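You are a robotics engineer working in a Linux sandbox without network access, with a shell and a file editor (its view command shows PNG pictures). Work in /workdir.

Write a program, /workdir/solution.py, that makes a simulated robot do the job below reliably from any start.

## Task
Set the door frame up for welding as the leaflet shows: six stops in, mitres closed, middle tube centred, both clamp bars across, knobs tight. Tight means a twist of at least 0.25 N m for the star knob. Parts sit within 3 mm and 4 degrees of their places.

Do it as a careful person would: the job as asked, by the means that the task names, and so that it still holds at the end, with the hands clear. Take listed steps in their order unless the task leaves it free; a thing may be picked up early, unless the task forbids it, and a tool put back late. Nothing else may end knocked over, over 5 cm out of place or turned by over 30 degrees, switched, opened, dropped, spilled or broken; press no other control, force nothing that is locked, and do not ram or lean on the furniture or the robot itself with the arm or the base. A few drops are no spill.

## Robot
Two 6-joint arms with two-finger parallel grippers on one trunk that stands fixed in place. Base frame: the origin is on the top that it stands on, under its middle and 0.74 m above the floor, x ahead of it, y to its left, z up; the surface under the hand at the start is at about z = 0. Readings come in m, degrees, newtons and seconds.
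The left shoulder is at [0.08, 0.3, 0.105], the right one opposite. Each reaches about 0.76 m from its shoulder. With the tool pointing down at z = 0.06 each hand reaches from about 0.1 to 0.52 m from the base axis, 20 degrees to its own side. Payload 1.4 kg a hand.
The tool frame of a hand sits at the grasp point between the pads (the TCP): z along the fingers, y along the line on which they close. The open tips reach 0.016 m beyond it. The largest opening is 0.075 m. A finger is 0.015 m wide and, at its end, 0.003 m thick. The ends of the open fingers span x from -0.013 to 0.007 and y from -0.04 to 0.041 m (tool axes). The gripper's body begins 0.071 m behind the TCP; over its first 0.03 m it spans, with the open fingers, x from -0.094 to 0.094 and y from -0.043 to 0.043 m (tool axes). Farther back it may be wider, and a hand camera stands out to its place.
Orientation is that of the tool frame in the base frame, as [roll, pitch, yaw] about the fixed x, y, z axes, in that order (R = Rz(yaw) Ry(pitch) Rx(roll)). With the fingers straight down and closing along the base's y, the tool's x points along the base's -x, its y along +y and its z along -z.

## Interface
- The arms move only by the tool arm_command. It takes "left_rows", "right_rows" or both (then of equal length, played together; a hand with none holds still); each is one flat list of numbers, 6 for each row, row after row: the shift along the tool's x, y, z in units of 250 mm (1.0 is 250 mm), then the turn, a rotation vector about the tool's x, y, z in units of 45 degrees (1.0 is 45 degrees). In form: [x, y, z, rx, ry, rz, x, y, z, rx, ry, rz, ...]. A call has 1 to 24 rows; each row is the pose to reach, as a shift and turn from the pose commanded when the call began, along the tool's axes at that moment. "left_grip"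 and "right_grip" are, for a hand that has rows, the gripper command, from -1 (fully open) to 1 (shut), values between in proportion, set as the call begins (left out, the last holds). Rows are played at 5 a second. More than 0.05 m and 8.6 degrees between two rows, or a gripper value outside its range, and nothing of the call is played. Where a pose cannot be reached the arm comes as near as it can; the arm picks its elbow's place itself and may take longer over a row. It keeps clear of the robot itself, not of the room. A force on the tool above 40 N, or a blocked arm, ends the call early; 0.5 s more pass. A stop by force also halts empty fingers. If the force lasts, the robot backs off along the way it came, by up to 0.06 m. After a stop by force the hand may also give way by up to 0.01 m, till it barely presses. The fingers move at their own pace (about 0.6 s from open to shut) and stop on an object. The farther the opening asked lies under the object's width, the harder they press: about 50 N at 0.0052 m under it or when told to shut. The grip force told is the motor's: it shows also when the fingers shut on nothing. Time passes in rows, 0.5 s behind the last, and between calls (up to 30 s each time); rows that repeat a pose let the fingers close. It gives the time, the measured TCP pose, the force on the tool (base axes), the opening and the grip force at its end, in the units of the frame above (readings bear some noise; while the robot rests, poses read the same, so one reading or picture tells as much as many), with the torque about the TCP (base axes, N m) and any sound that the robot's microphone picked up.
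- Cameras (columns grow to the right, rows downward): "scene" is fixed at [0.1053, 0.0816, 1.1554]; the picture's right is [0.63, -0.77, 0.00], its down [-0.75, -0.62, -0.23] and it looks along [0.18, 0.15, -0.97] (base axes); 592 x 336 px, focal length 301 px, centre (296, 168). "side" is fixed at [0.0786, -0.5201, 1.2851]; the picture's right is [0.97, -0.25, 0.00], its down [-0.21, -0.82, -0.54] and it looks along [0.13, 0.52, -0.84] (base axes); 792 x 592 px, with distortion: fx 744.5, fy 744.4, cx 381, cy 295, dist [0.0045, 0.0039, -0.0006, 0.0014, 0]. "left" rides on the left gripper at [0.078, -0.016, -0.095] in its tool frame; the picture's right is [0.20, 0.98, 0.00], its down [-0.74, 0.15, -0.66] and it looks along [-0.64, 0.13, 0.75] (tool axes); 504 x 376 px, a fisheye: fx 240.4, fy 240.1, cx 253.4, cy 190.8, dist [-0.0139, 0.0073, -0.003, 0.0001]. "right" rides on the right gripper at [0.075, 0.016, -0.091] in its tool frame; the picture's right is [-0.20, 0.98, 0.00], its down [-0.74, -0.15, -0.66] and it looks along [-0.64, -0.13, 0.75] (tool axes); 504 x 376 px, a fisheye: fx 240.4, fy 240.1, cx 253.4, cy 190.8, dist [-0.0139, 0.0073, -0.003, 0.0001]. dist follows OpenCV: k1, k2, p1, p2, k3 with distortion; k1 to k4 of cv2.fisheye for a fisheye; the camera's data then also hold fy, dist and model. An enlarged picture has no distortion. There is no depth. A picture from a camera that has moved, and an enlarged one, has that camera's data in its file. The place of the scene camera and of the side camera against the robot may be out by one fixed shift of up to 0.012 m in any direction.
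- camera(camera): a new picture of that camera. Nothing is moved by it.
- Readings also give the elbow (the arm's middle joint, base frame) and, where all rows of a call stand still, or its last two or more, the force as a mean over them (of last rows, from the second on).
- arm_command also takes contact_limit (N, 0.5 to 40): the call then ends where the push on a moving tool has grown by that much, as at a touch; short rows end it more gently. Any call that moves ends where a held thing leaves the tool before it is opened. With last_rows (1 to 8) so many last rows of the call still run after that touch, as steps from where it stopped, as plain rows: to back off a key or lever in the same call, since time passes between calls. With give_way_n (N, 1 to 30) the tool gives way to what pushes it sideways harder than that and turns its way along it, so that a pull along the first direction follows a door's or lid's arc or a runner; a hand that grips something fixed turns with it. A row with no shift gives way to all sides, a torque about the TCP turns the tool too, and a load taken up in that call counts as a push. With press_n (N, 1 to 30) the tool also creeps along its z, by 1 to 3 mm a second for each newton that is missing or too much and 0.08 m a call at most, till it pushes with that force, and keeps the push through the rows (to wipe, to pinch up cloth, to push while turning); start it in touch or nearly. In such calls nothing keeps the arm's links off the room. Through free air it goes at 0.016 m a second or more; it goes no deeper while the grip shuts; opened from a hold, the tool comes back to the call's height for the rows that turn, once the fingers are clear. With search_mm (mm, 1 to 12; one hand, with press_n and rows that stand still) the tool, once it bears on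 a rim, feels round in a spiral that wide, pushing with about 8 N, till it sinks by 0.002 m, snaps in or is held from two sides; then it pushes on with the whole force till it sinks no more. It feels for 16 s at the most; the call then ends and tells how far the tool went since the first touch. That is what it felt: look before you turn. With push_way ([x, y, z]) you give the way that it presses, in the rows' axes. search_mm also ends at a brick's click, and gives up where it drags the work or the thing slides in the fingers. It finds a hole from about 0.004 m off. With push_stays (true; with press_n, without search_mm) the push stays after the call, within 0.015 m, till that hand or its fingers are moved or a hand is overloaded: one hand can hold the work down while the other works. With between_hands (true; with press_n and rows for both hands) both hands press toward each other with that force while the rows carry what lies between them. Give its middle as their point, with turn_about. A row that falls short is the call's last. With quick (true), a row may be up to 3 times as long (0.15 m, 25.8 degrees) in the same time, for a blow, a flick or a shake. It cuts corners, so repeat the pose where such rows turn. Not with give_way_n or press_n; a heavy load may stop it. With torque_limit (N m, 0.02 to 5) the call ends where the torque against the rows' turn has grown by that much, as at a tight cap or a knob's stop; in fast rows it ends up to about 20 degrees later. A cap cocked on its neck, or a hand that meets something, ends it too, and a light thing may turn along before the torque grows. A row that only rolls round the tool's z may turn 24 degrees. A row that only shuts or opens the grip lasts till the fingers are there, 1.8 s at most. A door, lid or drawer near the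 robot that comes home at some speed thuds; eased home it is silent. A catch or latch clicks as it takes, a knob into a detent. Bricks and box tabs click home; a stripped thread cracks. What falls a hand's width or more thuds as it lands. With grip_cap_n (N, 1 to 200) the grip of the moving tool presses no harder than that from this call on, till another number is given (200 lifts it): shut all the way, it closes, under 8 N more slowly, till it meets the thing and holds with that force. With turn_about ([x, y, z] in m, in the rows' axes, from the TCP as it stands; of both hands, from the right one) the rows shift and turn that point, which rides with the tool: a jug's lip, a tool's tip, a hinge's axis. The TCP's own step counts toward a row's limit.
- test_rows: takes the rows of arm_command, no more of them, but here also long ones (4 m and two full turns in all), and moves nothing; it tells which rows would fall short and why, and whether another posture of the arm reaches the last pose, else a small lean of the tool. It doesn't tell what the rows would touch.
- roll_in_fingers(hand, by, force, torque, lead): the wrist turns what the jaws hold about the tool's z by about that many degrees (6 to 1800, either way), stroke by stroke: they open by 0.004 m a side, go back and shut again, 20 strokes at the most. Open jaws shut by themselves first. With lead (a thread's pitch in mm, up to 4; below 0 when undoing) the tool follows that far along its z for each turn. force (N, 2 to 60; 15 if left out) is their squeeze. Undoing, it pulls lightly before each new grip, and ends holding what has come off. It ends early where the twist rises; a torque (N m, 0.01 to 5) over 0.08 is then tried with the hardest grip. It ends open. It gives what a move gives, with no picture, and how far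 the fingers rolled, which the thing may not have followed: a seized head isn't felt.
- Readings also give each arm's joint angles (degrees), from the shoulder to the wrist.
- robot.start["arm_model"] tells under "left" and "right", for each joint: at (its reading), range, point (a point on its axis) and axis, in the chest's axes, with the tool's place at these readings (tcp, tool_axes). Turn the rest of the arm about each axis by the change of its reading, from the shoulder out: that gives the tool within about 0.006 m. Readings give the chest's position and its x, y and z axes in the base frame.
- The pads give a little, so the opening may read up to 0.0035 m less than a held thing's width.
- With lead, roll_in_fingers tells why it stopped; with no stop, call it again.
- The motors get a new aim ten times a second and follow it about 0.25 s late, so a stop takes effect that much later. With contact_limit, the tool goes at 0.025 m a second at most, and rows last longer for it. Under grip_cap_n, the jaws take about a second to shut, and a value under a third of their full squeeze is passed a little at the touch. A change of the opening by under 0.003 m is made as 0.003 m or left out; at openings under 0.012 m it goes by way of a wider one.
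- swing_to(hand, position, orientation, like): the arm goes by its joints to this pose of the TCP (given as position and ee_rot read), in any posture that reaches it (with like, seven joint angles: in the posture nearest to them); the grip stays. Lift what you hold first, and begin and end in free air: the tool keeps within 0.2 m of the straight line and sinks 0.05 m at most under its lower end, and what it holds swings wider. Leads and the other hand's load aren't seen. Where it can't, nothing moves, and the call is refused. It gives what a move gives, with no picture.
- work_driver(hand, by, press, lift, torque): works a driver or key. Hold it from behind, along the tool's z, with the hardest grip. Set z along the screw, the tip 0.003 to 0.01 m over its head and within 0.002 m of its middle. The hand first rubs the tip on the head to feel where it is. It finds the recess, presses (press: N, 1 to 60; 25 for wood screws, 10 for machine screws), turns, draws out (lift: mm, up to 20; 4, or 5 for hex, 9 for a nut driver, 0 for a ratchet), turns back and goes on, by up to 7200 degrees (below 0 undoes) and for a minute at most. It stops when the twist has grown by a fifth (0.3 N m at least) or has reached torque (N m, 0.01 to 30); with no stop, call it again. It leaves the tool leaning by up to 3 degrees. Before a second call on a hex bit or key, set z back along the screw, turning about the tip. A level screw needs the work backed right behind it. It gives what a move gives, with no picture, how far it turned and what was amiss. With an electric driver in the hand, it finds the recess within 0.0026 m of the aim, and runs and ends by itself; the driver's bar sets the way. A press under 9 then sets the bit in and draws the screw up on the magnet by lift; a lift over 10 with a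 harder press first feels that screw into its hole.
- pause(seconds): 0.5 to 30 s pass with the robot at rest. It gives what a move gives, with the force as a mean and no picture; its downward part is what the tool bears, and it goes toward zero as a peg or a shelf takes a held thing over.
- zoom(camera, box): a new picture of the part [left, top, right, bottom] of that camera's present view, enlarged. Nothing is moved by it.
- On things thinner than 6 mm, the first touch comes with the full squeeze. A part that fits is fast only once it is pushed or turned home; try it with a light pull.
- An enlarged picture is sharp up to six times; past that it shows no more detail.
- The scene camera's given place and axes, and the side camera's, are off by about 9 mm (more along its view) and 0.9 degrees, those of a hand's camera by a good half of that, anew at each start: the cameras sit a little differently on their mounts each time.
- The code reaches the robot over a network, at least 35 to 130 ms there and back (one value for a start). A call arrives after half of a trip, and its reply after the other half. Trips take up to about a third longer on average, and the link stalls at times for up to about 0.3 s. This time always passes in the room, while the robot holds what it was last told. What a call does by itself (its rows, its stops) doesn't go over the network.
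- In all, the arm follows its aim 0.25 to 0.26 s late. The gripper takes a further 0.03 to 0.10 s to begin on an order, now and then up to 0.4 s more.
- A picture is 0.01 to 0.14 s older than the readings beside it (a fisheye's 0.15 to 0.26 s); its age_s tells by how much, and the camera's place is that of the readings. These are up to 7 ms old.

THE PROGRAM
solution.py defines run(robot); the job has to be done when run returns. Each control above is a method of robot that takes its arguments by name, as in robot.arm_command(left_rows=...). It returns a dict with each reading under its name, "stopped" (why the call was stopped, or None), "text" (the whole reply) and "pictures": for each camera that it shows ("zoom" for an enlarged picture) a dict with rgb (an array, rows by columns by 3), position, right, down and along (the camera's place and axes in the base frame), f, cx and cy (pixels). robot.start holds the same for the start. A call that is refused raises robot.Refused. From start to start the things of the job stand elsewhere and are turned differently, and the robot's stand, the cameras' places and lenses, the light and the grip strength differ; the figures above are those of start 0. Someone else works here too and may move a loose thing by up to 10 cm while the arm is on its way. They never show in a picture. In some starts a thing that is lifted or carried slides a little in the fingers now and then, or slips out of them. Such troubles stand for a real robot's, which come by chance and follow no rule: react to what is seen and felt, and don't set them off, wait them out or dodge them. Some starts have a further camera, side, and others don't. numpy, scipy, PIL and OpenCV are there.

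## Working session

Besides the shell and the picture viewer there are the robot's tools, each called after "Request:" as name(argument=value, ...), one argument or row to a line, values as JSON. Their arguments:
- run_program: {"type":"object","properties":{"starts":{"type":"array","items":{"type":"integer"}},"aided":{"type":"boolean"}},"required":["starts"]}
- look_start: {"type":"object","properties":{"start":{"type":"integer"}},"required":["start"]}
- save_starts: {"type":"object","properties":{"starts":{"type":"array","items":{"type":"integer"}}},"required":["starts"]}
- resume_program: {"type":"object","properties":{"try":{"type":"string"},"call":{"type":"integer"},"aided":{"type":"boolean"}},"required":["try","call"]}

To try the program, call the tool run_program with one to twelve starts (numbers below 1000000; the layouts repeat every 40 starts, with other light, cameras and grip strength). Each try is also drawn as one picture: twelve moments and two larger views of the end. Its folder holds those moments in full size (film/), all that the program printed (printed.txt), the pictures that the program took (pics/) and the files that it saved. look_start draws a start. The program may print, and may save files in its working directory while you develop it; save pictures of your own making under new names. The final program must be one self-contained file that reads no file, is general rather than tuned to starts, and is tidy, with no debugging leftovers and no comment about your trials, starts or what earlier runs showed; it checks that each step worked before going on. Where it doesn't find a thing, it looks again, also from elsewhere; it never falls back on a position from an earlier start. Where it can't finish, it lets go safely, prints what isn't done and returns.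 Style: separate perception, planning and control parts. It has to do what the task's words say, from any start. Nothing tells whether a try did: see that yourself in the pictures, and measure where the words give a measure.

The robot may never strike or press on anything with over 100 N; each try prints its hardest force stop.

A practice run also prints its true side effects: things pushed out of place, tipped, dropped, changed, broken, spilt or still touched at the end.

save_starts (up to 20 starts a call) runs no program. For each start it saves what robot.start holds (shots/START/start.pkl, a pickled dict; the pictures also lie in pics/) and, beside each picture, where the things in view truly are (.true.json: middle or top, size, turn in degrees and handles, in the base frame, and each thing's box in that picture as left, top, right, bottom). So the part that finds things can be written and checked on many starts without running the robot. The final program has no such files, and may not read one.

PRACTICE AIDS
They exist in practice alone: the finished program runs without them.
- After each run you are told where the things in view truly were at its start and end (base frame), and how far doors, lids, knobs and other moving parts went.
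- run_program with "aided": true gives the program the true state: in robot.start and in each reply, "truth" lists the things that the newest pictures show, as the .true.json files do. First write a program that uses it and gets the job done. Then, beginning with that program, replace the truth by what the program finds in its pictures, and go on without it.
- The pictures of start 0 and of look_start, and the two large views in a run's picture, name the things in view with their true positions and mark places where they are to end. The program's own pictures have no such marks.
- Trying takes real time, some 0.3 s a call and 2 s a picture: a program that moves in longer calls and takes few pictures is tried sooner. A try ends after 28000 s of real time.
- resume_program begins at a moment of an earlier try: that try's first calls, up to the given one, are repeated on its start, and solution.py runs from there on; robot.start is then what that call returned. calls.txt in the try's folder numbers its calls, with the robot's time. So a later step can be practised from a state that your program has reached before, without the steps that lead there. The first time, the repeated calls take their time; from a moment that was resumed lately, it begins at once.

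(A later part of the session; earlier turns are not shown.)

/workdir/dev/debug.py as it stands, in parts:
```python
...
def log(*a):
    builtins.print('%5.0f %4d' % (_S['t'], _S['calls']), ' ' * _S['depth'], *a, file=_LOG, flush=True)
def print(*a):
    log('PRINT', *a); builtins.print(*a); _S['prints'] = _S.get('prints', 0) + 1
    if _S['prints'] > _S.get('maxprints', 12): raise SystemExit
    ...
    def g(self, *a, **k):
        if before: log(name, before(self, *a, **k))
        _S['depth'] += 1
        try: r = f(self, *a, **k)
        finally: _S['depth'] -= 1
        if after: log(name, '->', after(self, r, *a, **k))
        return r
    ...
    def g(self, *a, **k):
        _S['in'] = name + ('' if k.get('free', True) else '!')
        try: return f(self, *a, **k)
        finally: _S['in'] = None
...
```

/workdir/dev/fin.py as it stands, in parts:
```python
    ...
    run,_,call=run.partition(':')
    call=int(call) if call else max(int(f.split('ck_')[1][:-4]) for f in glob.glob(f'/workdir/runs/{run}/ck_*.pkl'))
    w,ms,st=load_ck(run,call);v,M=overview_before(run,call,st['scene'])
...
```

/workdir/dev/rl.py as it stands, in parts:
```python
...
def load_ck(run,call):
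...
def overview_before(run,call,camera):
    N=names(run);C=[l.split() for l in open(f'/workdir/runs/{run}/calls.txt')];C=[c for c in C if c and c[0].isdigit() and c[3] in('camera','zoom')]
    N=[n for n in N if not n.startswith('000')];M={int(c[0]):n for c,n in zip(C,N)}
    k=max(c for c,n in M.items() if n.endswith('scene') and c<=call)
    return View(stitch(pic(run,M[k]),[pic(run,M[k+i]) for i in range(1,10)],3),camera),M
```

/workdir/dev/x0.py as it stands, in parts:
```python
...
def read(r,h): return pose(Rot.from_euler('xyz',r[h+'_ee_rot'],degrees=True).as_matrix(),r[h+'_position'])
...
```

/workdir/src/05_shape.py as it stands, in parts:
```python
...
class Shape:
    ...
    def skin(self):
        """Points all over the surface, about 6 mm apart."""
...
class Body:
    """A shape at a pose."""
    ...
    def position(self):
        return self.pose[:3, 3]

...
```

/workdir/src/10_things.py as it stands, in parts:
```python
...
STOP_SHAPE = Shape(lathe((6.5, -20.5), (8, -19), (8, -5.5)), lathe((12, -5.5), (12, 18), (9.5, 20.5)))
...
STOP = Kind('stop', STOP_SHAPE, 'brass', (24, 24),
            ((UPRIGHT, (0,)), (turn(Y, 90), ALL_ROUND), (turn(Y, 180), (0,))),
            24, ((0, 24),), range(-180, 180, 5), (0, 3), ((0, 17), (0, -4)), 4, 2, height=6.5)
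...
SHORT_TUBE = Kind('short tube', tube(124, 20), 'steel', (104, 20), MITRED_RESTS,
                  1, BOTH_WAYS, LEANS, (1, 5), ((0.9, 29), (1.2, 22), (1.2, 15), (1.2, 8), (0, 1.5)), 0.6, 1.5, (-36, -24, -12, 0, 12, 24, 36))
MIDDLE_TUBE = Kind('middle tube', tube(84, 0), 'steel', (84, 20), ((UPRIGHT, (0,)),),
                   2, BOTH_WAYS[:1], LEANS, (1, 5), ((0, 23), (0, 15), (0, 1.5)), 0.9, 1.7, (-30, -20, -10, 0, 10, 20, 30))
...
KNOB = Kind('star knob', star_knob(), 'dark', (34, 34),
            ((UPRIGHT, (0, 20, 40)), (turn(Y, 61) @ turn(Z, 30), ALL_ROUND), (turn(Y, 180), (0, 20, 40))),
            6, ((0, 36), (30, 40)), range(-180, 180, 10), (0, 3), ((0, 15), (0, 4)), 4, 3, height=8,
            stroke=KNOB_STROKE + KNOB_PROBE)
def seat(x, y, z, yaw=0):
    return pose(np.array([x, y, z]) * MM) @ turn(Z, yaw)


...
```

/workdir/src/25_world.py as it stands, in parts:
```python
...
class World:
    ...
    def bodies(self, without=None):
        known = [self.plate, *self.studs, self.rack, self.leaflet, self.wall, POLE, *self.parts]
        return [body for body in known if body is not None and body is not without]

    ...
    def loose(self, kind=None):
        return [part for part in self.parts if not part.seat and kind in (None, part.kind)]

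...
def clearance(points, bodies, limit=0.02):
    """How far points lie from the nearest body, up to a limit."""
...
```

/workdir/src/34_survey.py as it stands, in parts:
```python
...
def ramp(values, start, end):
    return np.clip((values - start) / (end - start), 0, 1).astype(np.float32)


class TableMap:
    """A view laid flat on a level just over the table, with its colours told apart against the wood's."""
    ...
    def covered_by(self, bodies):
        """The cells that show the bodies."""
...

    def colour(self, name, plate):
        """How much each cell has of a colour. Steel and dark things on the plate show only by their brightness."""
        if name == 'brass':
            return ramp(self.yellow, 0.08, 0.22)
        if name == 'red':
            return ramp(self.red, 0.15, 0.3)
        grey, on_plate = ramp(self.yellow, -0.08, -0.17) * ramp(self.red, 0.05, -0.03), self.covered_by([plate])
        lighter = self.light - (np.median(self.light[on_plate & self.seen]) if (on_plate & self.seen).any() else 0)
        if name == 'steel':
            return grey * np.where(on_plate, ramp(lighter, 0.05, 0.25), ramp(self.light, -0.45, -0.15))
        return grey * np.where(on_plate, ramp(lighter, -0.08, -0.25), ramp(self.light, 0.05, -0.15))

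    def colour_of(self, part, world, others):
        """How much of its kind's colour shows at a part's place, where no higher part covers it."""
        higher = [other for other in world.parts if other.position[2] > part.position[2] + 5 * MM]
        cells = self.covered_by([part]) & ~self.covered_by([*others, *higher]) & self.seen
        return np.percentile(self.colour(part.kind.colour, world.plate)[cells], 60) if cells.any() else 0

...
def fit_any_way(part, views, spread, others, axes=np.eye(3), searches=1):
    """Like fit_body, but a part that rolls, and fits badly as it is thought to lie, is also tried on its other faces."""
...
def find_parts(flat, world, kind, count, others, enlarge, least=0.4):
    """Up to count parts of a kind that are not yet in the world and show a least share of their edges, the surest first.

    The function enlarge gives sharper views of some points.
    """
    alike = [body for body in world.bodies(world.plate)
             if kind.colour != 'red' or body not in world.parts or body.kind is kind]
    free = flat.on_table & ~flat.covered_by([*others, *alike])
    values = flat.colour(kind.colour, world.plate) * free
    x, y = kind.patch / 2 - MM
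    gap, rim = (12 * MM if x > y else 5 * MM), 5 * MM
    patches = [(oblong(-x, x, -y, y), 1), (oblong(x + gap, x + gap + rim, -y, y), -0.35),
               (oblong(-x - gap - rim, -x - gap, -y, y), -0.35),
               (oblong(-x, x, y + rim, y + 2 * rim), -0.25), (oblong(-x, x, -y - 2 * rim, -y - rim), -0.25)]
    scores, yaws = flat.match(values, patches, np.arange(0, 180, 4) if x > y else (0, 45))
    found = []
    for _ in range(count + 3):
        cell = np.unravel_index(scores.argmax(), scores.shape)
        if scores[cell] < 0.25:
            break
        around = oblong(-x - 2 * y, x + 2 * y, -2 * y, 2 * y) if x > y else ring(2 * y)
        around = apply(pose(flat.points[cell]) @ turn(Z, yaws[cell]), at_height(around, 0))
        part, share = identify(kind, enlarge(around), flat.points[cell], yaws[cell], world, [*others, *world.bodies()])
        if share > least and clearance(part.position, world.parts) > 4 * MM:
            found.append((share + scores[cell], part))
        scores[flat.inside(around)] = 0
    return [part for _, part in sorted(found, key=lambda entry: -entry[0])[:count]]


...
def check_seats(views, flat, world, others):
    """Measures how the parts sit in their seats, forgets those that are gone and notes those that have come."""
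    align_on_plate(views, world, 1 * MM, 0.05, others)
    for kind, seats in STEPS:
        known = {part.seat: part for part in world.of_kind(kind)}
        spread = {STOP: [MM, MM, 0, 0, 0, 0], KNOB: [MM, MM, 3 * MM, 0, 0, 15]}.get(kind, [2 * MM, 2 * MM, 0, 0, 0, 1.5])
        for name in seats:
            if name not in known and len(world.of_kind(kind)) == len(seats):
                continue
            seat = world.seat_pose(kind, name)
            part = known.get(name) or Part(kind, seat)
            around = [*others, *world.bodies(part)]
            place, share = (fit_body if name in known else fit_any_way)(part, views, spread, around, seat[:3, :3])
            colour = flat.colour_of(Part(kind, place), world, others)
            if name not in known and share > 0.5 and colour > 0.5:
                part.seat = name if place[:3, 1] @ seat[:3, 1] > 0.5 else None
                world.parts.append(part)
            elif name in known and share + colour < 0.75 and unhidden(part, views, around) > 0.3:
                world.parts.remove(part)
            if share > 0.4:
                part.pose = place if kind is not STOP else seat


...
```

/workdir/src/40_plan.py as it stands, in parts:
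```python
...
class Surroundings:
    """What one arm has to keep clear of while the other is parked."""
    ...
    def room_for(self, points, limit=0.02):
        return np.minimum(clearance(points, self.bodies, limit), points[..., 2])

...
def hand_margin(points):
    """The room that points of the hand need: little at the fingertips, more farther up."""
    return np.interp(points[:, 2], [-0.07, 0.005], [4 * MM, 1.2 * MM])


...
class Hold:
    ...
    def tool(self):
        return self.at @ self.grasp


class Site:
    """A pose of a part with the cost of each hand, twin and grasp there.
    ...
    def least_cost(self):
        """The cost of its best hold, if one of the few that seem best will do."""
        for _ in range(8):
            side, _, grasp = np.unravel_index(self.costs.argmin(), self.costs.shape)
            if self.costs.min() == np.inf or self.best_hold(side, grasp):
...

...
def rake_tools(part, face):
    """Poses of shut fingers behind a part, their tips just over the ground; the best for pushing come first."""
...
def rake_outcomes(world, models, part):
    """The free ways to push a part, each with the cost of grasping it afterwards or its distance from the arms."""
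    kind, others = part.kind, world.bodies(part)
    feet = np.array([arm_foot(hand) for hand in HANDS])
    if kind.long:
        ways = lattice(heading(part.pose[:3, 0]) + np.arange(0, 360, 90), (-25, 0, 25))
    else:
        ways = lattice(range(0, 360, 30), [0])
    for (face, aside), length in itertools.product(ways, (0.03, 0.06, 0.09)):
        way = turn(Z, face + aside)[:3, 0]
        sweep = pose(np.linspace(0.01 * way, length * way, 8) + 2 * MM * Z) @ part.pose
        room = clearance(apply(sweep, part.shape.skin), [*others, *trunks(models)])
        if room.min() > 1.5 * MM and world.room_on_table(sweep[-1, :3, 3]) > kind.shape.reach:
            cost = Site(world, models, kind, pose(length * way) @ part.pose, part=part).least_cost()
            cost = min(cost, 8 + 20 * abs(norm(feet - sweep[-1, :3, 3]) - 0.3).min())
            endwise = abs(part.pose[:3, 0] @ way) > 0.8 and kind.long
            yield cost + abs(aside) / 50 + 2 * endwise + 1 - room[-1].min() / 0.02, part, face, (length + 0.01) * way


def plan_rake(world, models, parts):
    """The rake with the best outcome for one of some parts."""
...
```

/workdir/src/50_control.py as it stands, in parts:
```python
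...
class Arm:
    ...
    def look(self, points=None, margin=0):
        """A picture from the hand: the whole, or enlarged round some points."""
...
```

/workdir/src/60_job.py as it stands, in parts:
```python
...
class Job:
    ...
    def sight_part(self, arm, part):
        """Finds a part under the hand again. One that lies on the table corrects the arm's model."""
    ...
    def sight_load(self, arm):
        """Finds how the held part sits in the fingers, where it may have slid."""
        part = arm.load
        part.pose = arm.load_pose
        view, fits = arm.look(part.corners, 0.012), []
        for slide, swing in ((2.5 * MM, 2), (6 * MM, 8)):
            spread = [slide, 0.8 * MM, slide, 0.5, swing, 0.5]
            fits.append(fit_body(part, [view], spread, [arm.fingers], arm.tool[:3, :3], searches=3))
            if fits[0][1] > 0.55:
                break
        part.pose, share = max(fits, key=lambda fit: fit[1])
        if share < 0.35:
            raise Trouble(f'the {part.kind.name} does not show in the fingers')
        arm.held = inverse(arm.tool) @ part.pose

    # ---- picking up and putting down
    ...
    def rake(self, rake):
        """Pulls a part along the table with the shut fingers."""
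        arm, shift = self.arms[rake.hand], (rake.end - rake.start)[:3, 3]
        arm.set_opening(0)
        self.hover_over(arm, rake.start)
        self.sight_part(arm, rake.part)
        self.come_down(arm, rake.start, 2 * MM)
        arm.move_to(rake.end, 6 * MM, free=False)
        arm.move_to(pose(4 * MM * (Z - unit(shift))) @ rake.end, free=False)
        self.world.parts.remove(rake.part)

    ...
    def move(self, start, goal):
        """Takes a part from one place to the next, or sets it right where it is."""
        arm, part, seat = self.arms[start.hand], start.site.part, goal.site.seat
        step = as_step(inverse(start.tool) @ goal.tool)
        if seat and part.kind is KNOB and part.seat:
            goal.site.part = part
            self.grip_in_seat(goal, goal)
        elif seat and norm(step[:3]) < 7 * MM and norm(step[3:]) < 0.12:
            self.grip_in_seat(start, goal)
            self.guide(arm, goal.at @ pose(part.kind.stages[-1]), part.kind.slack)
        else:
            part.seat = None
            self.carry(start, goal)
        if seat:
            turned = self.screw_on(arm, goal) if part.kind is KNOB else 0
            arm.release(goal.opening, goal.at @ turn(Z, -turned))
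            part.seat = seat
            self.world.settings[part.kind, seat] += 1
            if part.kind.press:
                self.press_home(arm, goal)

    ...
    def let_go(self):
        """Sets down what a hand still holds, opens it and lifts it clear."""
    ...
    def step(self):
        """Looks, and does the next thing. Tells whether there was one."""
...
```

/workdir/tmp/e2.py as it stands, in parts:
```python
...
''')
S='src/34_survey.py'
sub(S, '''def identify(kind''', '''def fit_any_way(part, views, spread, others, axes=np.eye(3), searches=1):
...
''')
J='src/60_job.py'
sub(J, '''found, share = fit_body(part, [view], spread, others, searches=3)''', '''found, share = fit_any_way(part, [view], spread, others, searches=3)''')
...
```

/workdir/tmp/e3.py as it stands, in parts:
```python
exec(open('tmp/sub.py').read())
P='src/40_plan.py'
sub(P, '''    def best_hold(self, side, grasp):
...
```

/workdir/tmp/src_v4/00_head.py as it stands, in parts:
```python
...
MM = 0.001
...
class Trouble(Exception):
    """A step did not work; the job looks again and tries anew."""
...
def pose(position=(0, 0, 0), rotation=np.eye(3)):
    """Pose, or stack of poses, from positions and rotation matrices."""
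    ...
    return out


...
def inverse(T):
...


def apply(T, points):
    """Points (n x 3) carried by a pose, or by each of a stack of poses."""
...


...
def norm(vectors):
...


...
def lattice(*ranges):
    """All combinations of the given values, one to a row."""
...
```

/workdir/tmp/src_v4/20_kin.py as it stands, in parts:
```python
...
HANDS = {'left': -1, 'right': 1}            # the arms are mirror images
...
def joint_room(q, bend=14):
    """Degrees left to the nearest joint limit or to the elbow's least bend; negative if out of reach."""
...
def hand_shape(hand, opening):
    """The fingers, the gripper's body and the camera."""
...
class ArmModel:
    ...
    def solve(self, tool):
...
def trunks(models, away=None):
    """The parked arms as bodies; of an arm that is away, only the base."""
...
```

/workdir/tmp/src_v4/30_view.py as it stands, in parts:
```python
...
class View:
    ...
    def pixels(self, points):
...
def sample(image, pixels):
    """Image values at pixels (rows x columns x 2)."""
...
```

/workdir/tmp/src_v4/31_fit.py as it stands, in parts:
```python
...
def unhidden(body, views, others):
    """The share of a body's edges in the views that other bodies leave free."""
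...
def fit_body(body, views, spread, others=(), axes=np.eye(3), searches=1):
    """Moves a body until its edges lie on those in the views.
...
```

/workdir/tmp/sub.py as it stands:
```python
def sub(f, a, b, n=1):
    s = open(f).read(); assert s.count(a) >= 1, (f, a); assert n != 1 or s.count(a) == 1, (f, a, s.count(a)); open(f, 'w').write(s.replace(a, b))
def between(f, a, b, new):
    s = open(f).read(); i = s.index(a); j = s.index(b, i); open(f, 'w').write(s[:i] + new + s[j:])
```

```bash
cd /workdir && python3 - <<'EOF'
import cv2,numpy as np
ims=[]
for n in (456,781,1124,1359,1648,1937):
    s=cv2.imread('runs/036_start38/sheet%02d.jpg'%((n-1)//20));k=(n-1)%20;ims.append(s[k//5*300:k//5*300+300,k%5*300:k%5*300+300])
cv2.imwrite('tmp/a.png',np.vstack([np.hstack(ims[:3]),np.hstack(ims[3:])]))
EOF
cat > tmp/t37.py <<'EOF'
exec(open('/workdir/dev/rl.py').read())
run='036_start37';w,ms,st=load_ck(run,883);v,M=overview_before(run,883,st['scene'])
b=Body(STOP_SHAPE,pose([.292+.014,-.041,.032]))
c=v.pixels(w.rack.position);im=cv2.getRectSubPix(v.rgb[:,:,::-1].copy(),(200,200),tuple(map(float,c)));cv2.imwrite('/workdir/tmp/b.png',cv2.resize(im,None,fx=3,fy=3,interpolation=cv2.INTER_CUBIC))
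print(w.rack.position,w.plate.position)
for c,n in M.items():
    if 870<c<=883: print(c,n)
EOF
python3 tmp/t37.py
```

```text
[ 0.31 -0.04  0.02] [0.36 0.25 0.02]
871 921_zoom
872 922_zoom
873 923_zoom
874 924_zoom
875 925_zoom
876 926_zoom
877 927_zoom
878 928_zoom
879 929_zoom
880 930_zoom
881 931_zoom
882 932_zoom
883 933_zoom
```

View /workdir/tmp/a.png

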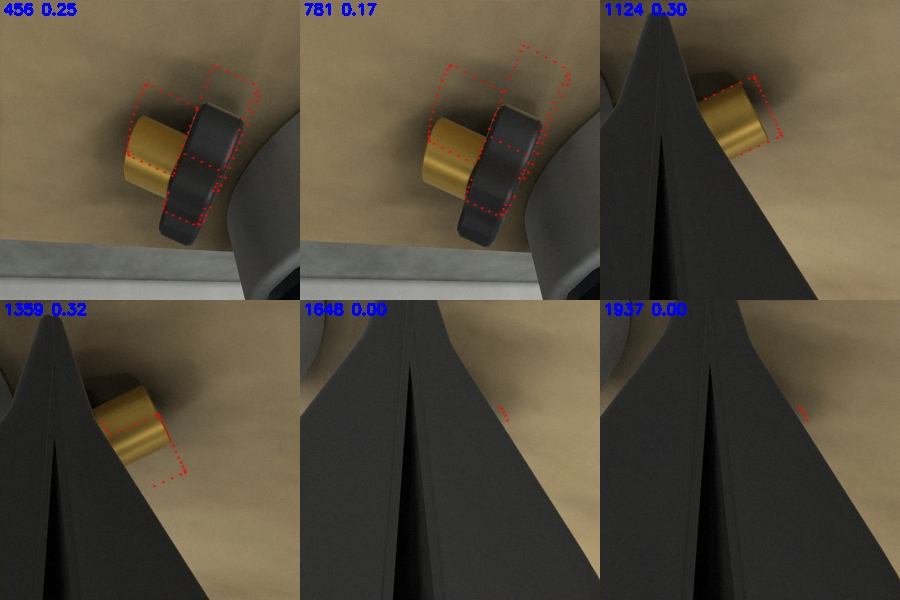

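View /workdir/tmp/b.png

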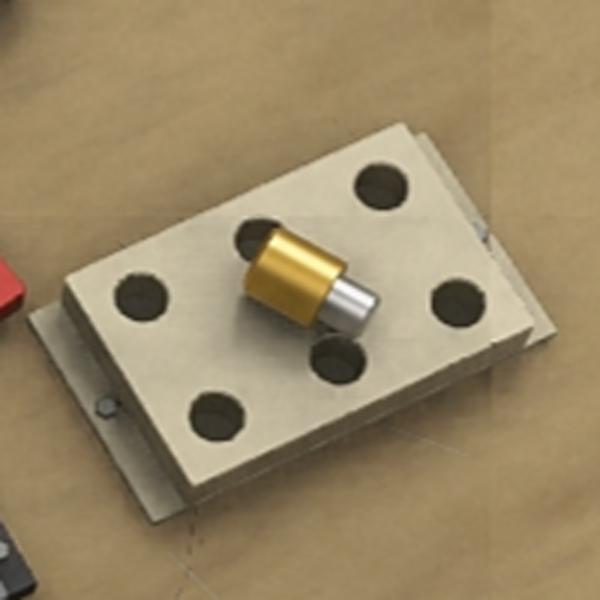

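```bash
cd /workdir && cat > tmp/e4.py <<'EOF'
exec(open('tmp/sub.py').read())
S='src/34_survey.py'
between(S, '    def colour(self, name, plate):', '    def colour_of(', '''    def against(self, values, body):
        """Which cells show a body, and how far the cell values lie over what is usual on it."""
        cells = self.covered_by([body] if body else []) & self.seen
        return cells, values - (np.median(values[cells]) if cells.any() else 0)

    def colour(self, name, world):
        """How much each cell has of a colour. Steel and dark things on the plate show only by their brightness."""
        if name == 'brass':
            return ramp(self.yellow, 0.08, 0.22)
        if name == 'red':
            return ramp(self.red, 0.15, 0.3)
        (on_plate, lighter), (on_rack, yellower) = self.against(self.light, world.plate), self.against(self.yellow, world.rack)
        grey = np.where(on_rack, ramp(yellower, -0.05, -0.11), ramp(self.yellow, -0.08, -0.17)) * ramp(self.red, 0.05, -0.03)
        if name == 'steel':
            return grey * np.where(on_plate, ramp(lighter, 0.05, 0.25), ramp(self.light, -0.45, -0.15))
        return grey * np.where(on_plate, ramp(lighter, -0.08, -0.25), ramp(self.light, 0.05, -0.15))

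''')
sub(S, "self.colour(part.kind.colour, world.plate)", "self.colour(part.kind.colour, world)")
sub(S, "flat.colour(kind.colour, world.plate)", "flat.colour(kind.colour, world)")
sub(S, '''    alike = [body for body in world.bodies(world.plate)
             if kind.colour != 'red' or body not in world.parts or body.kind is kind]
''', '''    alike = [body for body in world.bodies(world.plate) if body is not world.rack
             and (kind.colour != 'red' or body not in world.parts or body.kind is kind)]
''')
EOF
python3 tmp/e4.py; cat > tmp/t37.py <<'EOF'
exec(open('/workdir/dev/rl.py').read())
ims=[]
for run,call in (('036_start37',883),('036_start1',1124),('036_start2',None),('036_start3',None),('036_start25',None),('036_start34',None)):
    call=call or sorted(int(f.split('ck_')[1][:-4]) for f in glob.glob(f'/workdir/runs/{run}/ck_*.pkl'))[3]
    w,ms,st=load_ck(run,call);v,M=overview_before(run,call,st['scene'])
    flat=TableMap(v,w.table);c=((w.rack.position[:2]-flat.LOW)/flat.CELL).astype(int)
    on,_=flat.against(flat.yellow,w.rack);print(run,np.median(flat.yellow[on]),np.percentile(flat.yellow[on],[5,95]),[np.median(flat.yellow[flat.covered_by([p])]).round(2) for p in w.parts if p.kind.colour in('steel','dark')])
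    row=[sample(v.rgb,v.pixels(flat.points))[:,:,::-1]]+[np.repeat((flat.colour(n,w)*255).astype(np.uint8)[...,None],3,2) for n in ('brass','steel','dark')]
    ims.append(np.vstack([cv2.resize(r[c[0]-60:c[0]+60,c[1]-60:c[1]+60],None,fx=2,fy=2) for r in row]))
    if run=='036_start37':
        print([(p.pose[:3,3],p.pose[:3,2]) for p in find_parts(flat,w,STOP,1,trunks(ms),lambda p:[v])])
cv2.imwrite('/workdir/tmp/b.png',np.hstack(ims))
EOF
python3 tmp/t37.py
```

```text
036_start37 -0.15399528 [-0.17  0.05] [np.float32(-0.24), np.float32(-0.24), np.float32(-0.24), np.float32(-0.25), np.float32(-0.26), np.float32(-0.24), np.float32(-0.24)]
[(array([ 0.31, -0.04,  0.04]), array([0.88, 0.47, 0.  ]))]
036_start1 -0.14934468 [-0.17 -0.05] [np.float32(-0.26), np.float32(-0.26), np.float32(-0.22), np.float32(-0.22), np.float32(-0.26), np.float32(-0.26), np.float32(-0.28)]
036_start2 -0.16043949 [-0.17 -0.04] [np.float32(-0.26), np.float32(-0.25), np.float32(-0.26), np.float32(-0.26), np.float32(-0.27), np.float32(-0.21), np.float32(-0.21)]
036_start3 -0.1511879 [-0.16 -0.08] [np.float32(-0.25), np.float32(-0.25), np.float32(-0.24), np.float32(-0.25), np.float32(-0.25), np.float32(-0.21), np.float32(-0.22)]
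036_start25 -0.22105885 [-0.23 -0.03] [np.float32(-0.22), np.float32(-0.22), np.float32(-0.22), np.float32(-0.22), np.float32(-0.22), np.float32(-0.21), np.float32(-0.22)]
036_start34 -0.13899422 [-0.15 -0.07] [np.float32(-0.24), np.float32(-0.24), np.float32(-0.24), np.float32(-0.24), np.float32(-0.23), np.float32(-0.25), np.float32(-0.25)]
```

View /workdir/tmp/b.png

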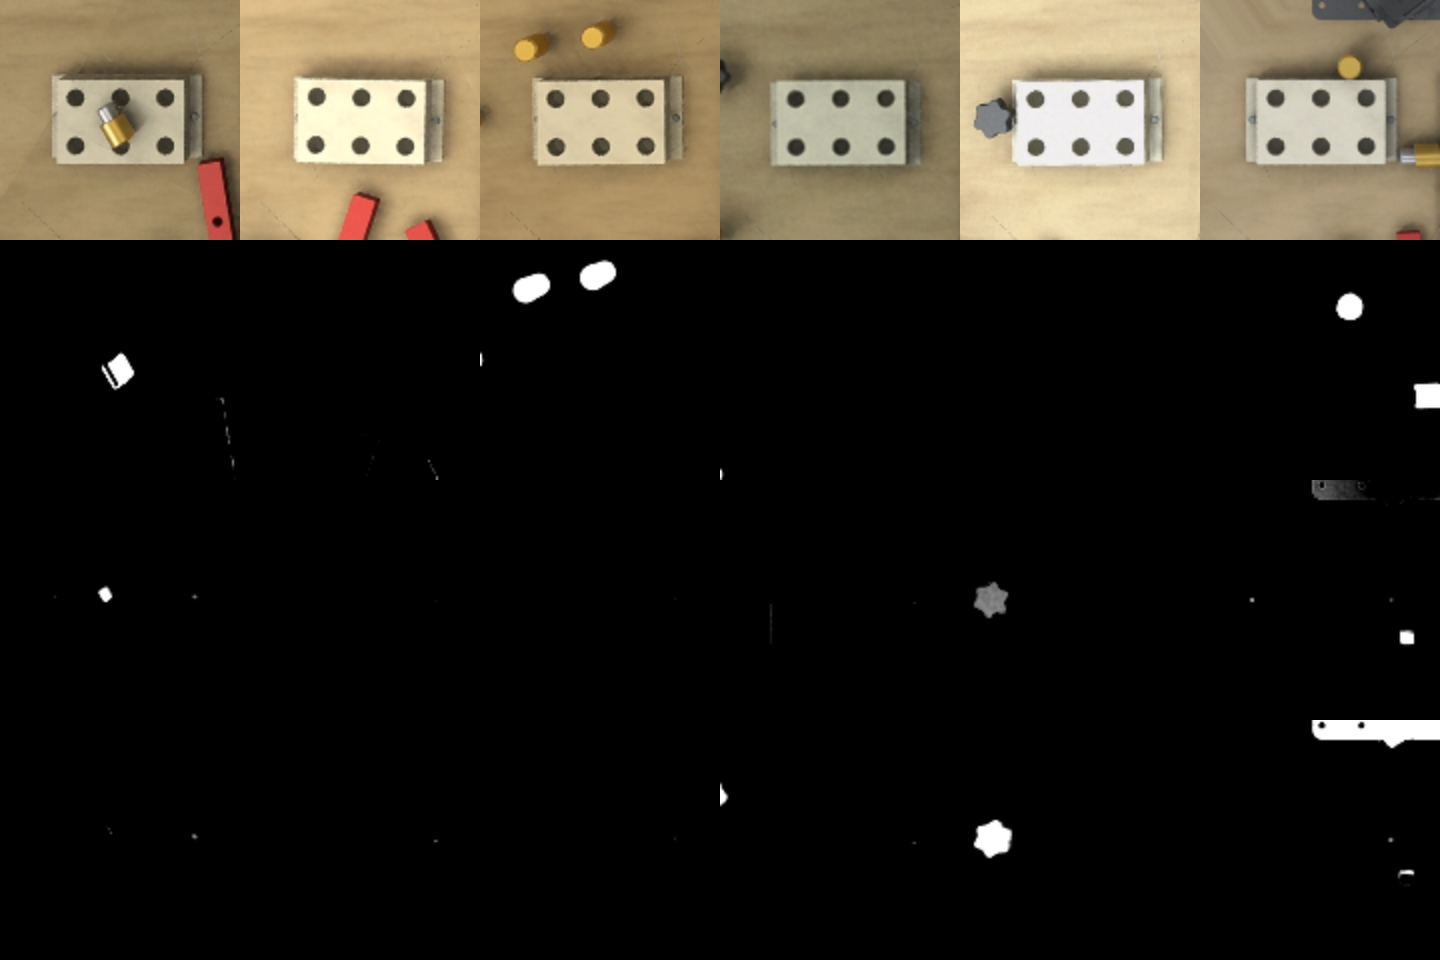

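```bash
cd /workdir && cat > tmp/t39.py <<'EOF'
exec(open('/workdir/dev/rl.py').read())
w,ms,st=load_ck('036_start39',593)
p=w.loose(STOP)[0];print(p.position,w.plate.position,p.pose[:3,2],clearance(apply(p.pose,p.shape.skin),[w.plate]).min())
t0=time.time();print(Site(w,ms,STOP,p.pose,part=p).least_cost())
O=list(rake_outcomes(w,ms,p))
for o in sorted(O,key=lambda o:o[0]):
    s=rake_tools(p,o[2]);r=[]
    for h in HANDS:
        around=Surroundings(w,ms,h,p);q=ms[h].solve(s);g=joint_room(q,8)>3;pts=hand_shape(h,0).skin[::3]
        sp=(around.room_for(apply(s,pts),5*MM)-hand_margin(pts)).min(1);r.append((g.sum(),round(sp[g].max()*1e3,1) if g.any() else None))
    print('%.1f'%o[0],o[2],o[3],len(s),r)
print(plan_rake(w,ms,[p]),time.time()-t0)
EOF
python3 tmp/t39.py
```

```text
[0.49 0.16 0.01] [0.37 0.16 0.02] [-0.47 -0.88  0.  ] -0.0025709479784890715
inf
0.2 60.0 [0.04 0.06 0.  ] 477 [(np.int64(167), np.float64(-0.2)), (np.int64(2), np.float64(-12.4))]
0.2 60.0 [0.05 0.09 0.  ] 477 [(np.int64(167), np.float64(-0.2)), (np.int64(2), np.float64(-12.4))]
0.6 30.0 [0.03 0.02 0.  ] 477 [(np.int64(148), np.float64(-8.6)), (np.int64(5), np.float64(-12.1))]
0.9 330.0 [ 0.03 -0.02  0.  ] 477 [(np.int64(132), np.float64(-7.1)), (np.int64(42), np.float64(-8.3))]
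0.9 0.0 [0.04 0.   0.  ] 477 [(np.int64(143), np.float64(-8.6)), (np.int64(27), np.float64(-9.2))]
1.3 300.0 [ 0.04 -0.06  0.  ] 477 [(np.int64(136), np.float64(-1.0)), (np.int64(57), np.float64(-1.6))]
1.4 60.0 [0.02 0.03 0.  ] 477 [(np.int64(167), np.float64(-0.2)), (np.int64(2), np.float64(-12.4))]
1.4 300.0 [ 0.02 -0.03  0.  ] 477 [(np.int64(136), np.float64(-1.0)), (np.int64(57), np.float64(-1.6))]
1.8 30.0 [0.06 0.03 0.  ] 477 [(np.int64(148), np.float64(-8.6)), (np.int64(5), np.float64(-12.1))]
None 12.364066123962402
```

```bash
cd /workdir && python3 - <<'EOF'
exec(open('tmp/sub.py').read())
P='src/40_plan.py'
sub(P, "lattice(range(0, 360, 30), [0])", "lattice(range(0, 360, 15), [0])")
sub(P, '''        sweep = pose(np.linspace(0.01 * way, length * way, 8) + 2 * MM * Z) @ part.pose
        room = clearance(apply(sweep, part.shape.skin), [*others, *trunks(models)])
        if room.min() > 1.5 * MM and''', '''        sweep = pose(np.linspace(0 * way, length * way, 9) + 2 * MM * Z) @ part.pose
        room = clearance(apply(sweep, part.shape.skin), [*others, *trunks(models)]).min(1)
        if room.min() >= min(1.5 * MM, room[0]) and''')
sub(P, "room[-1].min() / 0.02", "room[-1] / 0.02")
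EOF
python3 tmp/t39.py | cut -c1-200
```

```text
[0.49 0.16 0.01] [0.37 0.16 0.02] [-0.47 -0.88  0.  ] -0.0025709479784890715
inf
0.1 75.0 [0.03 0.1  0.  ] 477 [(np.int64(186), np.float64(1.0)), (np.int64(6), np.float64(-5.1))]
0.2 60.0 [0.04 0.06 0.  ] 477 [(np.int64(167), np.float64(-0.2)), (np.int64(2), np.float64(-12.4))]
0.2 60.0 [0.05 0.09 0.  ] 477 [(np.int64(167), np.float64(-0.2)), (np.int64(2), np.float64(-12.4))]
0.5 45.0 [0.03 0.03 0.  ] 477 [(np.int64(156), np.float64(-6.7)), (np.int64(0), None)]
0.5 45.0 [0.05 0.05 0.  ] 477 [(np.int64(156), np.float64(-6.7)), (np.int64(0), None)]
0.5 75.0 [0.02 0.07 0.  ] 477 [(np.int64(186), np.float64(1.0)), (np.int64(6), np.float64(-5.1))]
0.6 30.0 [0.03 0.02 0.  ] 477 [(np.int64(148), np.float64(-8.6)), (np.int64(5), np.float64(-12.1))]
0.7 15.0 [0.04 0.01 0.  ] 477 [(np.int64(129), np.float64(-8.6)), (np.int64(13), np.float64(-9.2))]
0.9 330.0 [ 0.03 -0.02  0.  ] 477 [(np.int64(132), np.float64(-7.1)), (np.int64(42), np.float64(-8.3))]
0.9 345.0 [ 0.04 -0.01  0.  ] 477 [(np.int64(141), np.float64(-8.1)), (np.int64(42), np.float64(-9.4))]
0.9 0.0 [0.04 0.   0.  ] 477 [(np.int64(143), np.float64(-8.6)), (np.int64(27), np.float64(-9.2))]
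0.9 315.0 [ 0.03 -0.03  0.  ] 477 [(np.int64(128), np.float64(-2.4)), (np.int64(56), np.float64(-4.2))]
1.3 300.0 [ 0.04 -0.06  0.  ] 477 [(np.int64(136), np.float64(-1.0)), (np.int64(57), np.float64(-1.6))]
1.4 285.0 [ 0.02 -0.07  0.  ] 477 [(np.int64(148), np.float64(1.0)), (np.int64(47), np.float64(-0.5))]
1.4 60.0 [0.02 0.03 0.  ] 477 [(np.int64(167), np.float64(-0.2)), (np.int64(2), np.float64(-12.4))]
1.4 300.0 [ 0.02 -0.03  0.  ] 477 [(np.int64(136), np.float64(-1.0)), (np.int64(57), np.float64(-1.6))]
1.4 285.0 [ 0.03 -0.1   0.  ] 477 [(np.int64(148), np.float64(1.0)), (np.int64(47), np.float64(-0.5))]
1.8 30.0 [0.06 0.03 0.  ] 477 [(np.int64(148), np.float64(-8.6)), (np.int64(5), np.float64(-12.1))]
11.7 75.0 [0.01 0.04 0.  ] 477 [(np.int64(186), np.float64(1.0)), (np.int64(6), np.float64(-5.1))]
11.7 90.0 [0.  0.1 0. ] 477 [(np.int64(197), np.float64(1.0)), (np.int64(25), np.float64(0.7))]
11.8 90.0 [0.   0.07 0.  ] 477 [(np.int64(197), np.float64(1.0)), (np.int64(25), np.float64(0.7))]
12.0 90.0 [0.   0.04 0.  ] 477 [(np.int64(197), np.float64(1.0)), (np.int64(25), np.float64(0.7))]
12.1 285.0 [ 0.01 -0.04  0.  ] 477 [(np.int64(148), np.float64(1.0)), (np.int64(47), np.float64(-0.5))]
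12.8 45.0 [0.07 0.07 0.  ] 477 [(np.int64(156), np.float64(-6.7)), (np.int64(0), None)]
13.0 315.0 [ 0.05 -0.05  0.  ] 477 [(np.int64(128), np.float64(-2.4)), (np.int64(56), np.float64(-4.2))]
13.1 15.0 [0.07 0.02 0.  ] 477 [(np.int64(129), np.float64(-8.6)), (np.int64(13), np.float64(-9.2))]
Rake(hand='left', part=<__main__.Part object at 0x7fe8192d4130>, start=array([[-0.94,  0.3 ,  0.15,  0.49],
       [ 0.17,  0.81, -0.55,  0.12],
       [-0.29, -0.5 , -0.82,  0.02],
       [ 0.  ,  0.  ,  0.  ,  1.  ]]), end=array([[-0.94,  0.3 ,  0.15,  0.51],
       [ 0.17,  0.81, -0.55,  0.21],
       [-0.29, -0.5 , -0.82,  0.02],
       [ 0.  ,  0.  ,  0.  ,  1.  ]])) 28.712350845336914
```

```bash
cd /workdir && grep -E " 1124 +seats" runs/036_start1/log.txt; cat > tmp/e5.py <<'EOF'
exec(open('tmp/sub.py').read())
S='src/34_survey.py'
sub(S, '''    """Measures how the parts sit in their seats, forgets those that are gone and notes those that have come."""
''', '''    """Measures how the parts sit in their seats, forgets those that are gone and notes those that have come.

    A part that has only fallen about into a seat counts as loose; a knob, which may have caught its thread, does not.
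    """
''')
sub(S, '''                part.seat = name if place[:3, 1] @ seat[:3, 1] > 0.5 else None
''', '''                was_set = world.settings[kind, name] and place[:3, 1] @ seat[:3, 1] > 0.5
                part.seat = name if was_set or kind is KNOB else None
''')
J='src/60_job.py'
sub(J, "elif seat and norm(step[:3]) < 7 * MM and norm(step[3:]) < 0.12:", "elif seat and (part.seat or part.kind is KNOB) and norm(step[:3]) < 7 * MM and norm(step[3:]) < 0.12:")
sub(J, '''            fits.append(fit_body(part, [view], spread, [arm.fingers], arm.tool[:3, :3], searches=3))
''', '''            fits.append(fit_any_way(part, [view], spread, [arm.fingers], arm.tool[:3, :3], searches=3))
''')
sub(J, '''        part.pose, share = max(fits, key=lambda fit: fit[1])
        if share < 0.35:
            raise Trouble(f'the {part.kind.name} does not show in the fingers')
        arm.held = inverse(arm.tool) @ part.pose
''', '''        found, share = max(fits, key=lambda fit: fit[1])
        if share < 0.35 or found[:3, 1] @ part.pose[:3, 1] < 0.5:
            raise Trouble(f'the {part.kind.name} does not show in the fingers as it should')
        part.pose, arm.held = found, inverse(arm.tool) @ found
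''')
sub(J, '''        self.sight_part(arm, rake.part)
''', '''        if unhidden(rake.part, [arm.look()], [arm.fingers]) > 0.6:
            self.sight_part(arm, rake.part)
''')
EOF
python3 tmp/e5.py; cat > tmp/o3.py <<'EOF'
def _body(job, extra):
    w = job.world; w.failures.clear()
    p = [p for p in w.parts if p.seat == 'column F'][0]; w.parts.remove(p)
    for _ in range(12):
        try:
            if not job.step(): log('NOTHING'); break
        except Trouble as t:
            print(t); job.let_go()
        if w.settings[SHORT_TUBE, 'column F'] or w.settings[MIDDLE_TUBE, 'the middle']: break
EOF
./r.sh runs/036_start1 1124 tmp/o3.py
```

```text
 1352 1124   seats s87/100 s77/100 s50/100 s79/100 s71/100 s71/100 l84/100 l68/100 s83/100 s22/100
2430 solution.py
```

Request:
resume_program(
  try="036_start1",
  call=1124,
  aided=true,
)

```text
start 1: the program ran to its end; ended at 1576 s after 207 calls; force stops 0; side effects: none; picture: runs/037_start1/film.png
truly, at the start (base frame, m): round stop middle [0.183, -0.385, 0.021], turned 55.0 degrees; round stop middle [0.177, -0.251, 0.021], turned 174.0 degrees; round stop middle [0.19, -0.206, 0.021], turned -176.0 degrees; round stop middle [0.316, -0.148, 0.012], turned 1.0 degrees; round stop middle [0.182, 0.116, 0.021], turned -107.0 degrees; round stop middle [0.376, -0.376, 0.021], turned 94.0 degrees; long frame tube middle [0.467, 0.415, 0.01], turned 74.0 degrees; long frame tube middle [0.392, 0.377, 0.01], turned -88.0 degrees; short frame tube middle [0.33, 0.32, 0.01], turned -90.0 degrees; short frame tube middle [0.156, 0.213, 0.01], turned 56.0 degrees; middle tube middle [0.227, 0.479, 0.01], turned -97.0 degrees; clamp bar middle [0.454, -0.161, 0.006], turned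 116.0 degrees; clamp bar middle [0.43, -0.257, 0.006], turned -107.0 degrees; star knob middle [0.518, -0.343, 0.015], turned -55.0 degrees; star knob middle [0.446, -0.348, 0.015], turned -135.0 degrees; door frame leaflet middle [0.67, 0.0, 0.133], turned -90.0 degrees
truly, at the end (base frame, m): round stop middle [0.375, 0.175, 0.03], turned -146.0 degrees; round stop middle [0.325, -0.075, 0.03], turned -67.0 degrees; round stop middle [0.425, -0.025, 0.03], turned 149.0 degrees; round stop middle [0.425, 0.125, 0.03], turned 147.0 degrees; round stop middle [0.275, 0.125, 0.03], turned -153.0 degrees; round stop middle [0.275, -0.025, 0.03], turned 47.0 degrees; long frame tube middle [0.297, 0.05, 0.034], turned -90.0 degrees; long frame tube middle [0.403, 0.05, 0.034], turned 90.0 degrees; short frame tube middle [0.35, 0.152, 0.034], turned -180.0 degrees; short frame tube middle [0.35, -0.051, 0.034], turned 0.0 degrees; middle tube middle [0.227, 0.479, 0.01], turned -97.0 degrees; clamp bar middle [0.454, -0.161, 0.006], turned 116.0 degrees; clamp bar middle [0.43, -0.257, 0.006], turned -107.0 degrees; star knob middle [0.518, -0.343, 0.015], turned -55.0 degrees; star knob middle [0.446, -0.348, 0.015], turned -135.0 degrees; door frame leaflet middle [0.67, 0.0, 0.133], turned -90.0 degrees
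a short tube lies otherwise than it seemed
a short tube lies otherwise than it seemed
```

```bash
cd /workdir && grep -vE "move_to|settle|anchor|plate share" runs/037_start1/log.txt | cut -c1-190 | head -60
```

```text
 1354 1136   seats s87/100 s80/100 s50/100 s79/100 s70/100 s74/100 l83/100 l69/100 s81/100 s22/100
 1354 1136  survey -> n=15 new: middl[240,485,10] clamp[454,-161,6] clamp[427,-255,6] stark[442,-346,14] stark[513,-343,14] short[351,-50,34] seated: lon(-52.7 0.0 -0.2|0.4) lon(53.5 -0.2 -0
 1354 1136  move right short tube None at [351. -50.  34.] lean 0 gap 16 q [36. 34. 78. 68. 88. 35.] ==> right short tube column F at [352. -49.  34.] lean 0 gap 16 q [36. 35. 77. 68. 88. 35
 1359 1137   set_opening -> 36.0 w 35.9
 1369 1142   fit#2 short tube share 0.69 moved [-0.7 -0.6 11.5  9.8  8.8  1.1]
 1369 1142   fit#3 short tube share 0.64 moved [-1.5 -4.4  0.3 -1.2  8.8  1.8]
 1369 1142   fit#4 short tube share 0.48 moved [-0.7 -5.1  1.1 -7.3  8.6  2.5]
 1369 1142   fit#5 short tube share 0.53 moved [ 1.6 -4.6  0.9 -4.8  9.9  1.9]
 1369 1142  PRINT a short tube lies otherwise than it seemed
 1382 1159   seats s85/100 s82/100 s67/100 s79/100 s71/100 s74/100 l84/100 l69/100 s80/100
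 1382 1159  survey -> n=15 new: stark[513,-344,14] short[349,-50,45] seated: lon(-52.8 0.0 -0.2|0.4) lon(53.5 -0.2 -0.1|0.8) sho(0.0 101.2 0.2|0.6)
 1382 1159  move right short tube None at [349. -50.  45.] lean 9 gap 16 q [31. 32. 79. 63. 80. 30.] ==> right short tube column F at [352. -49.  34.] lean 10 gap 16 q [37. 30. 82. 60. 94. 3
 1386 1160   set_opening -> 36.0 w 35.9
 1396 1165   fit#7 short tube share 0.75 moved [-0.9 -0.5 -6.5 -4.4  5.   0.2]
 1396 1165   fit#8 short tube share 0.62 moved [ 3.7  0.5 -1.1  0.2  1.2 -0.6]
 1396 1165   fit#9 short tube share 0.49 moved [-1.2  0.5  0.1  0.4  1.2 -0.6]
 1396 1165   fit#10 short tube share 0.64 moved [ 2.4 -1.1 -5.9 -9.9  2.8  1.3]
 1396 1165  PRINT a short tube lies otherwise than it seemed
 1409 1182   seats s87/100 s81/100 s67/100 s79/100 s71/100 s74/100 l83/100 l68/100 s81/100
 1409 1182  survey -> n=15 new: stark[513,-343,14] short[349,-53,39] seated: lon(-52.7 0.0 -0.2|0.4) lon(53.5 -0.3 -0.1|0.8) sho(-0.1 101.2 0.1|0.6)
 1409 1182  move right short tube None at [349. -53.  39.] lean 16 gap 16 q [37. 20. 98. 47. 94. 37.] ==> right short tube column F at [352. -49.  34.] lean 30 gap 16 q [ 44.  15. 107.  36. 
 1414 1183   set_opening -> 36.0 w 35.9
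 1423 1188   fit#12 short tube share 0.73 moved [ 1.5  2.4  5.2  5.2 -5.7  0.7]
 1423 1188   fit#13 short tube share 0.63 moved [ 1.  -0.5  0.3 -5.7  1.   1.8]
 1423 1188   fit#14 short tube share 0.44 moved [ 2.3 -0.4 -1.7 -5.9 -0.7  1.9]
 1423 1188   fit#15 short tube share 0.53 moved [ 1.9  0.1 -2.1 -4.2  1.8  1.4]
 1429 1191   set_opening -> 0.0 w 19.2
 1433 1194   fit#16 short tube share 0.58 moved [-0.4 -0.3  0.2  0.6  0.1 -0. ]
 1433 1194   fit#17 short tube share 0.44 moved [-1.8 -0.2  0.6  0.6  0.6 -0.1]
 1433 1194   fit#18 short tube share 0.30 moved [-1.1 -0.1  0.8  0.5 -0.5  0. ]
 1433 1194   fit#19 short tube share 0.34 moved [-0.5 -0.2  0.7  0.7 -0.1 -0.1]
 1433 1195   sink 
 1444 1206    guide -> TRUTH right short_tube true-believed [-0.6  0.7  0.8] yaw 0.0 tool [ 0.2  0.7 -1. ] at [  -0.4 -102.7   38.2] lean 29
 1467 1227    guide -> TRUTH right short_tube true-believed [-1.3 -0.3  0.4] yaw -0.3 tool [ 0.9 -0.3 -1.1] at [   0.3 -102.7   31.6] lean 30
 1468 1228   sink -> False
 1470 1230   fit#27 short tube share 0.60 moved [ 0.4 -0.  -0.1  0.   0.1  0. ]
 1470 1230   fit#28 short tube share 0.52 moved [-0.1  0.2  0.8  0.4 -0.6  0.2]
 1470 1230   fit#29 short tube share 0.31 moved [-0.8  0.1  0.2  0.3 -0.5  0.2]
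 1470 1230   fit#30 short tube share 0.36 moved [ 0.   0.1  0.4  0.4 -0.2 -0.1]
 1470 1231   sink 
 1478 1239    guide -> TRUTH right short_tube true-believed [-1.1  0.2  0.8] yaw -0.4 tool [ 0.6  0.2 -1.3] at [   0.1 -102.2   39.2] lean 30
 1481 1242    guide -> TRUTH right short_tube true-believed [-0.8  1.   1.4] yaw -0.9 tool [ 0.   1.  -1.6] at [  -0.2 -103.    31.6] lean 30
 1483 1243   sink -> False
 1485 1245   fit#36 short tube share 0.56 moved [-0.4  0.1  0.1  0.4 -0.  -0. ]
 1485 1245   fit#37 short tube share 0.48 moved [ 1.9 -0.  -0.   0.5  1.  -0.4]
 1485 1245   fit#38 short tube share 0.34 moved [-0.7  0.2  0.4  0.4 -0.4 -0.1]
 1485 1245   fit#39 short tube share 0.35 moved [ 1.6  0.1  0.3  0.6 -0.1 -0.2]
 1485 1246   sink 
 1496 1257    guide -> TRUTH right short_tube true-believed [-0.9  0.7  1.2] yaw -0.1 tool [ 0.2  0.6 -1.5] at [  -1.1 -102.7   38.8] lean 30
 1505 1266    guide -> TRUTH right short_tube true-believed [-1.1  1.   0.9] yaw -0.9 tool [ 0.5  1.  -1.4] at [  -0.9 -103.    32.1] lean 30
 1507 1267   sink -> False
 1509 1269   fit#46 short tube share 0.60 moved [0.1 0.  0.  0.1 0.1 0. ]
 1509 1269   fit#47 short tube share 0.49 moved [ 1.1  0.2  0.5  0.3 -0.1  0. ]
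 1509 1269   fit#48 short tube share 0.33 moved [-1.1  0.1 -0.   0.3 -0.1 -0.1]
 1509 1269   fit#49 short tube share 0.35 moved [ 2.7  0.   0.1  0.4 -0.1 -0.1]
 1509 1270   sink 
 1516 1276    guide -> TRUTH right short_tube true-believed [-0.5  0.6  0.4] yaw 0.0 tool [ 0.2  0.6 -0.6] at [   1.5 -102.6   39.6] lean 30
 1538 1297    guide -> TRUTH right short_tube true-believed [1.1 0.  1.6] yaw -1.1 tool [-1.8  0.  -0.8] at [   0.9 -103.    31.4] lean 30
 1546 1306    guide -> TRUTH right short_tube true-believed [-1.4  0.6  1.1] yaw -0.1 tool [ 0.7  0.6 -1.6] at [   1.4 -102.6   24.9] lean 30
 1548 1308    guide -> TRUTH right short_tube true-believed [-0.2  1.4  1.2] yaw 0.1 tool [-0.4  1.3 -1.1] at [   1.2 -103.4   17.8] lean 29
```

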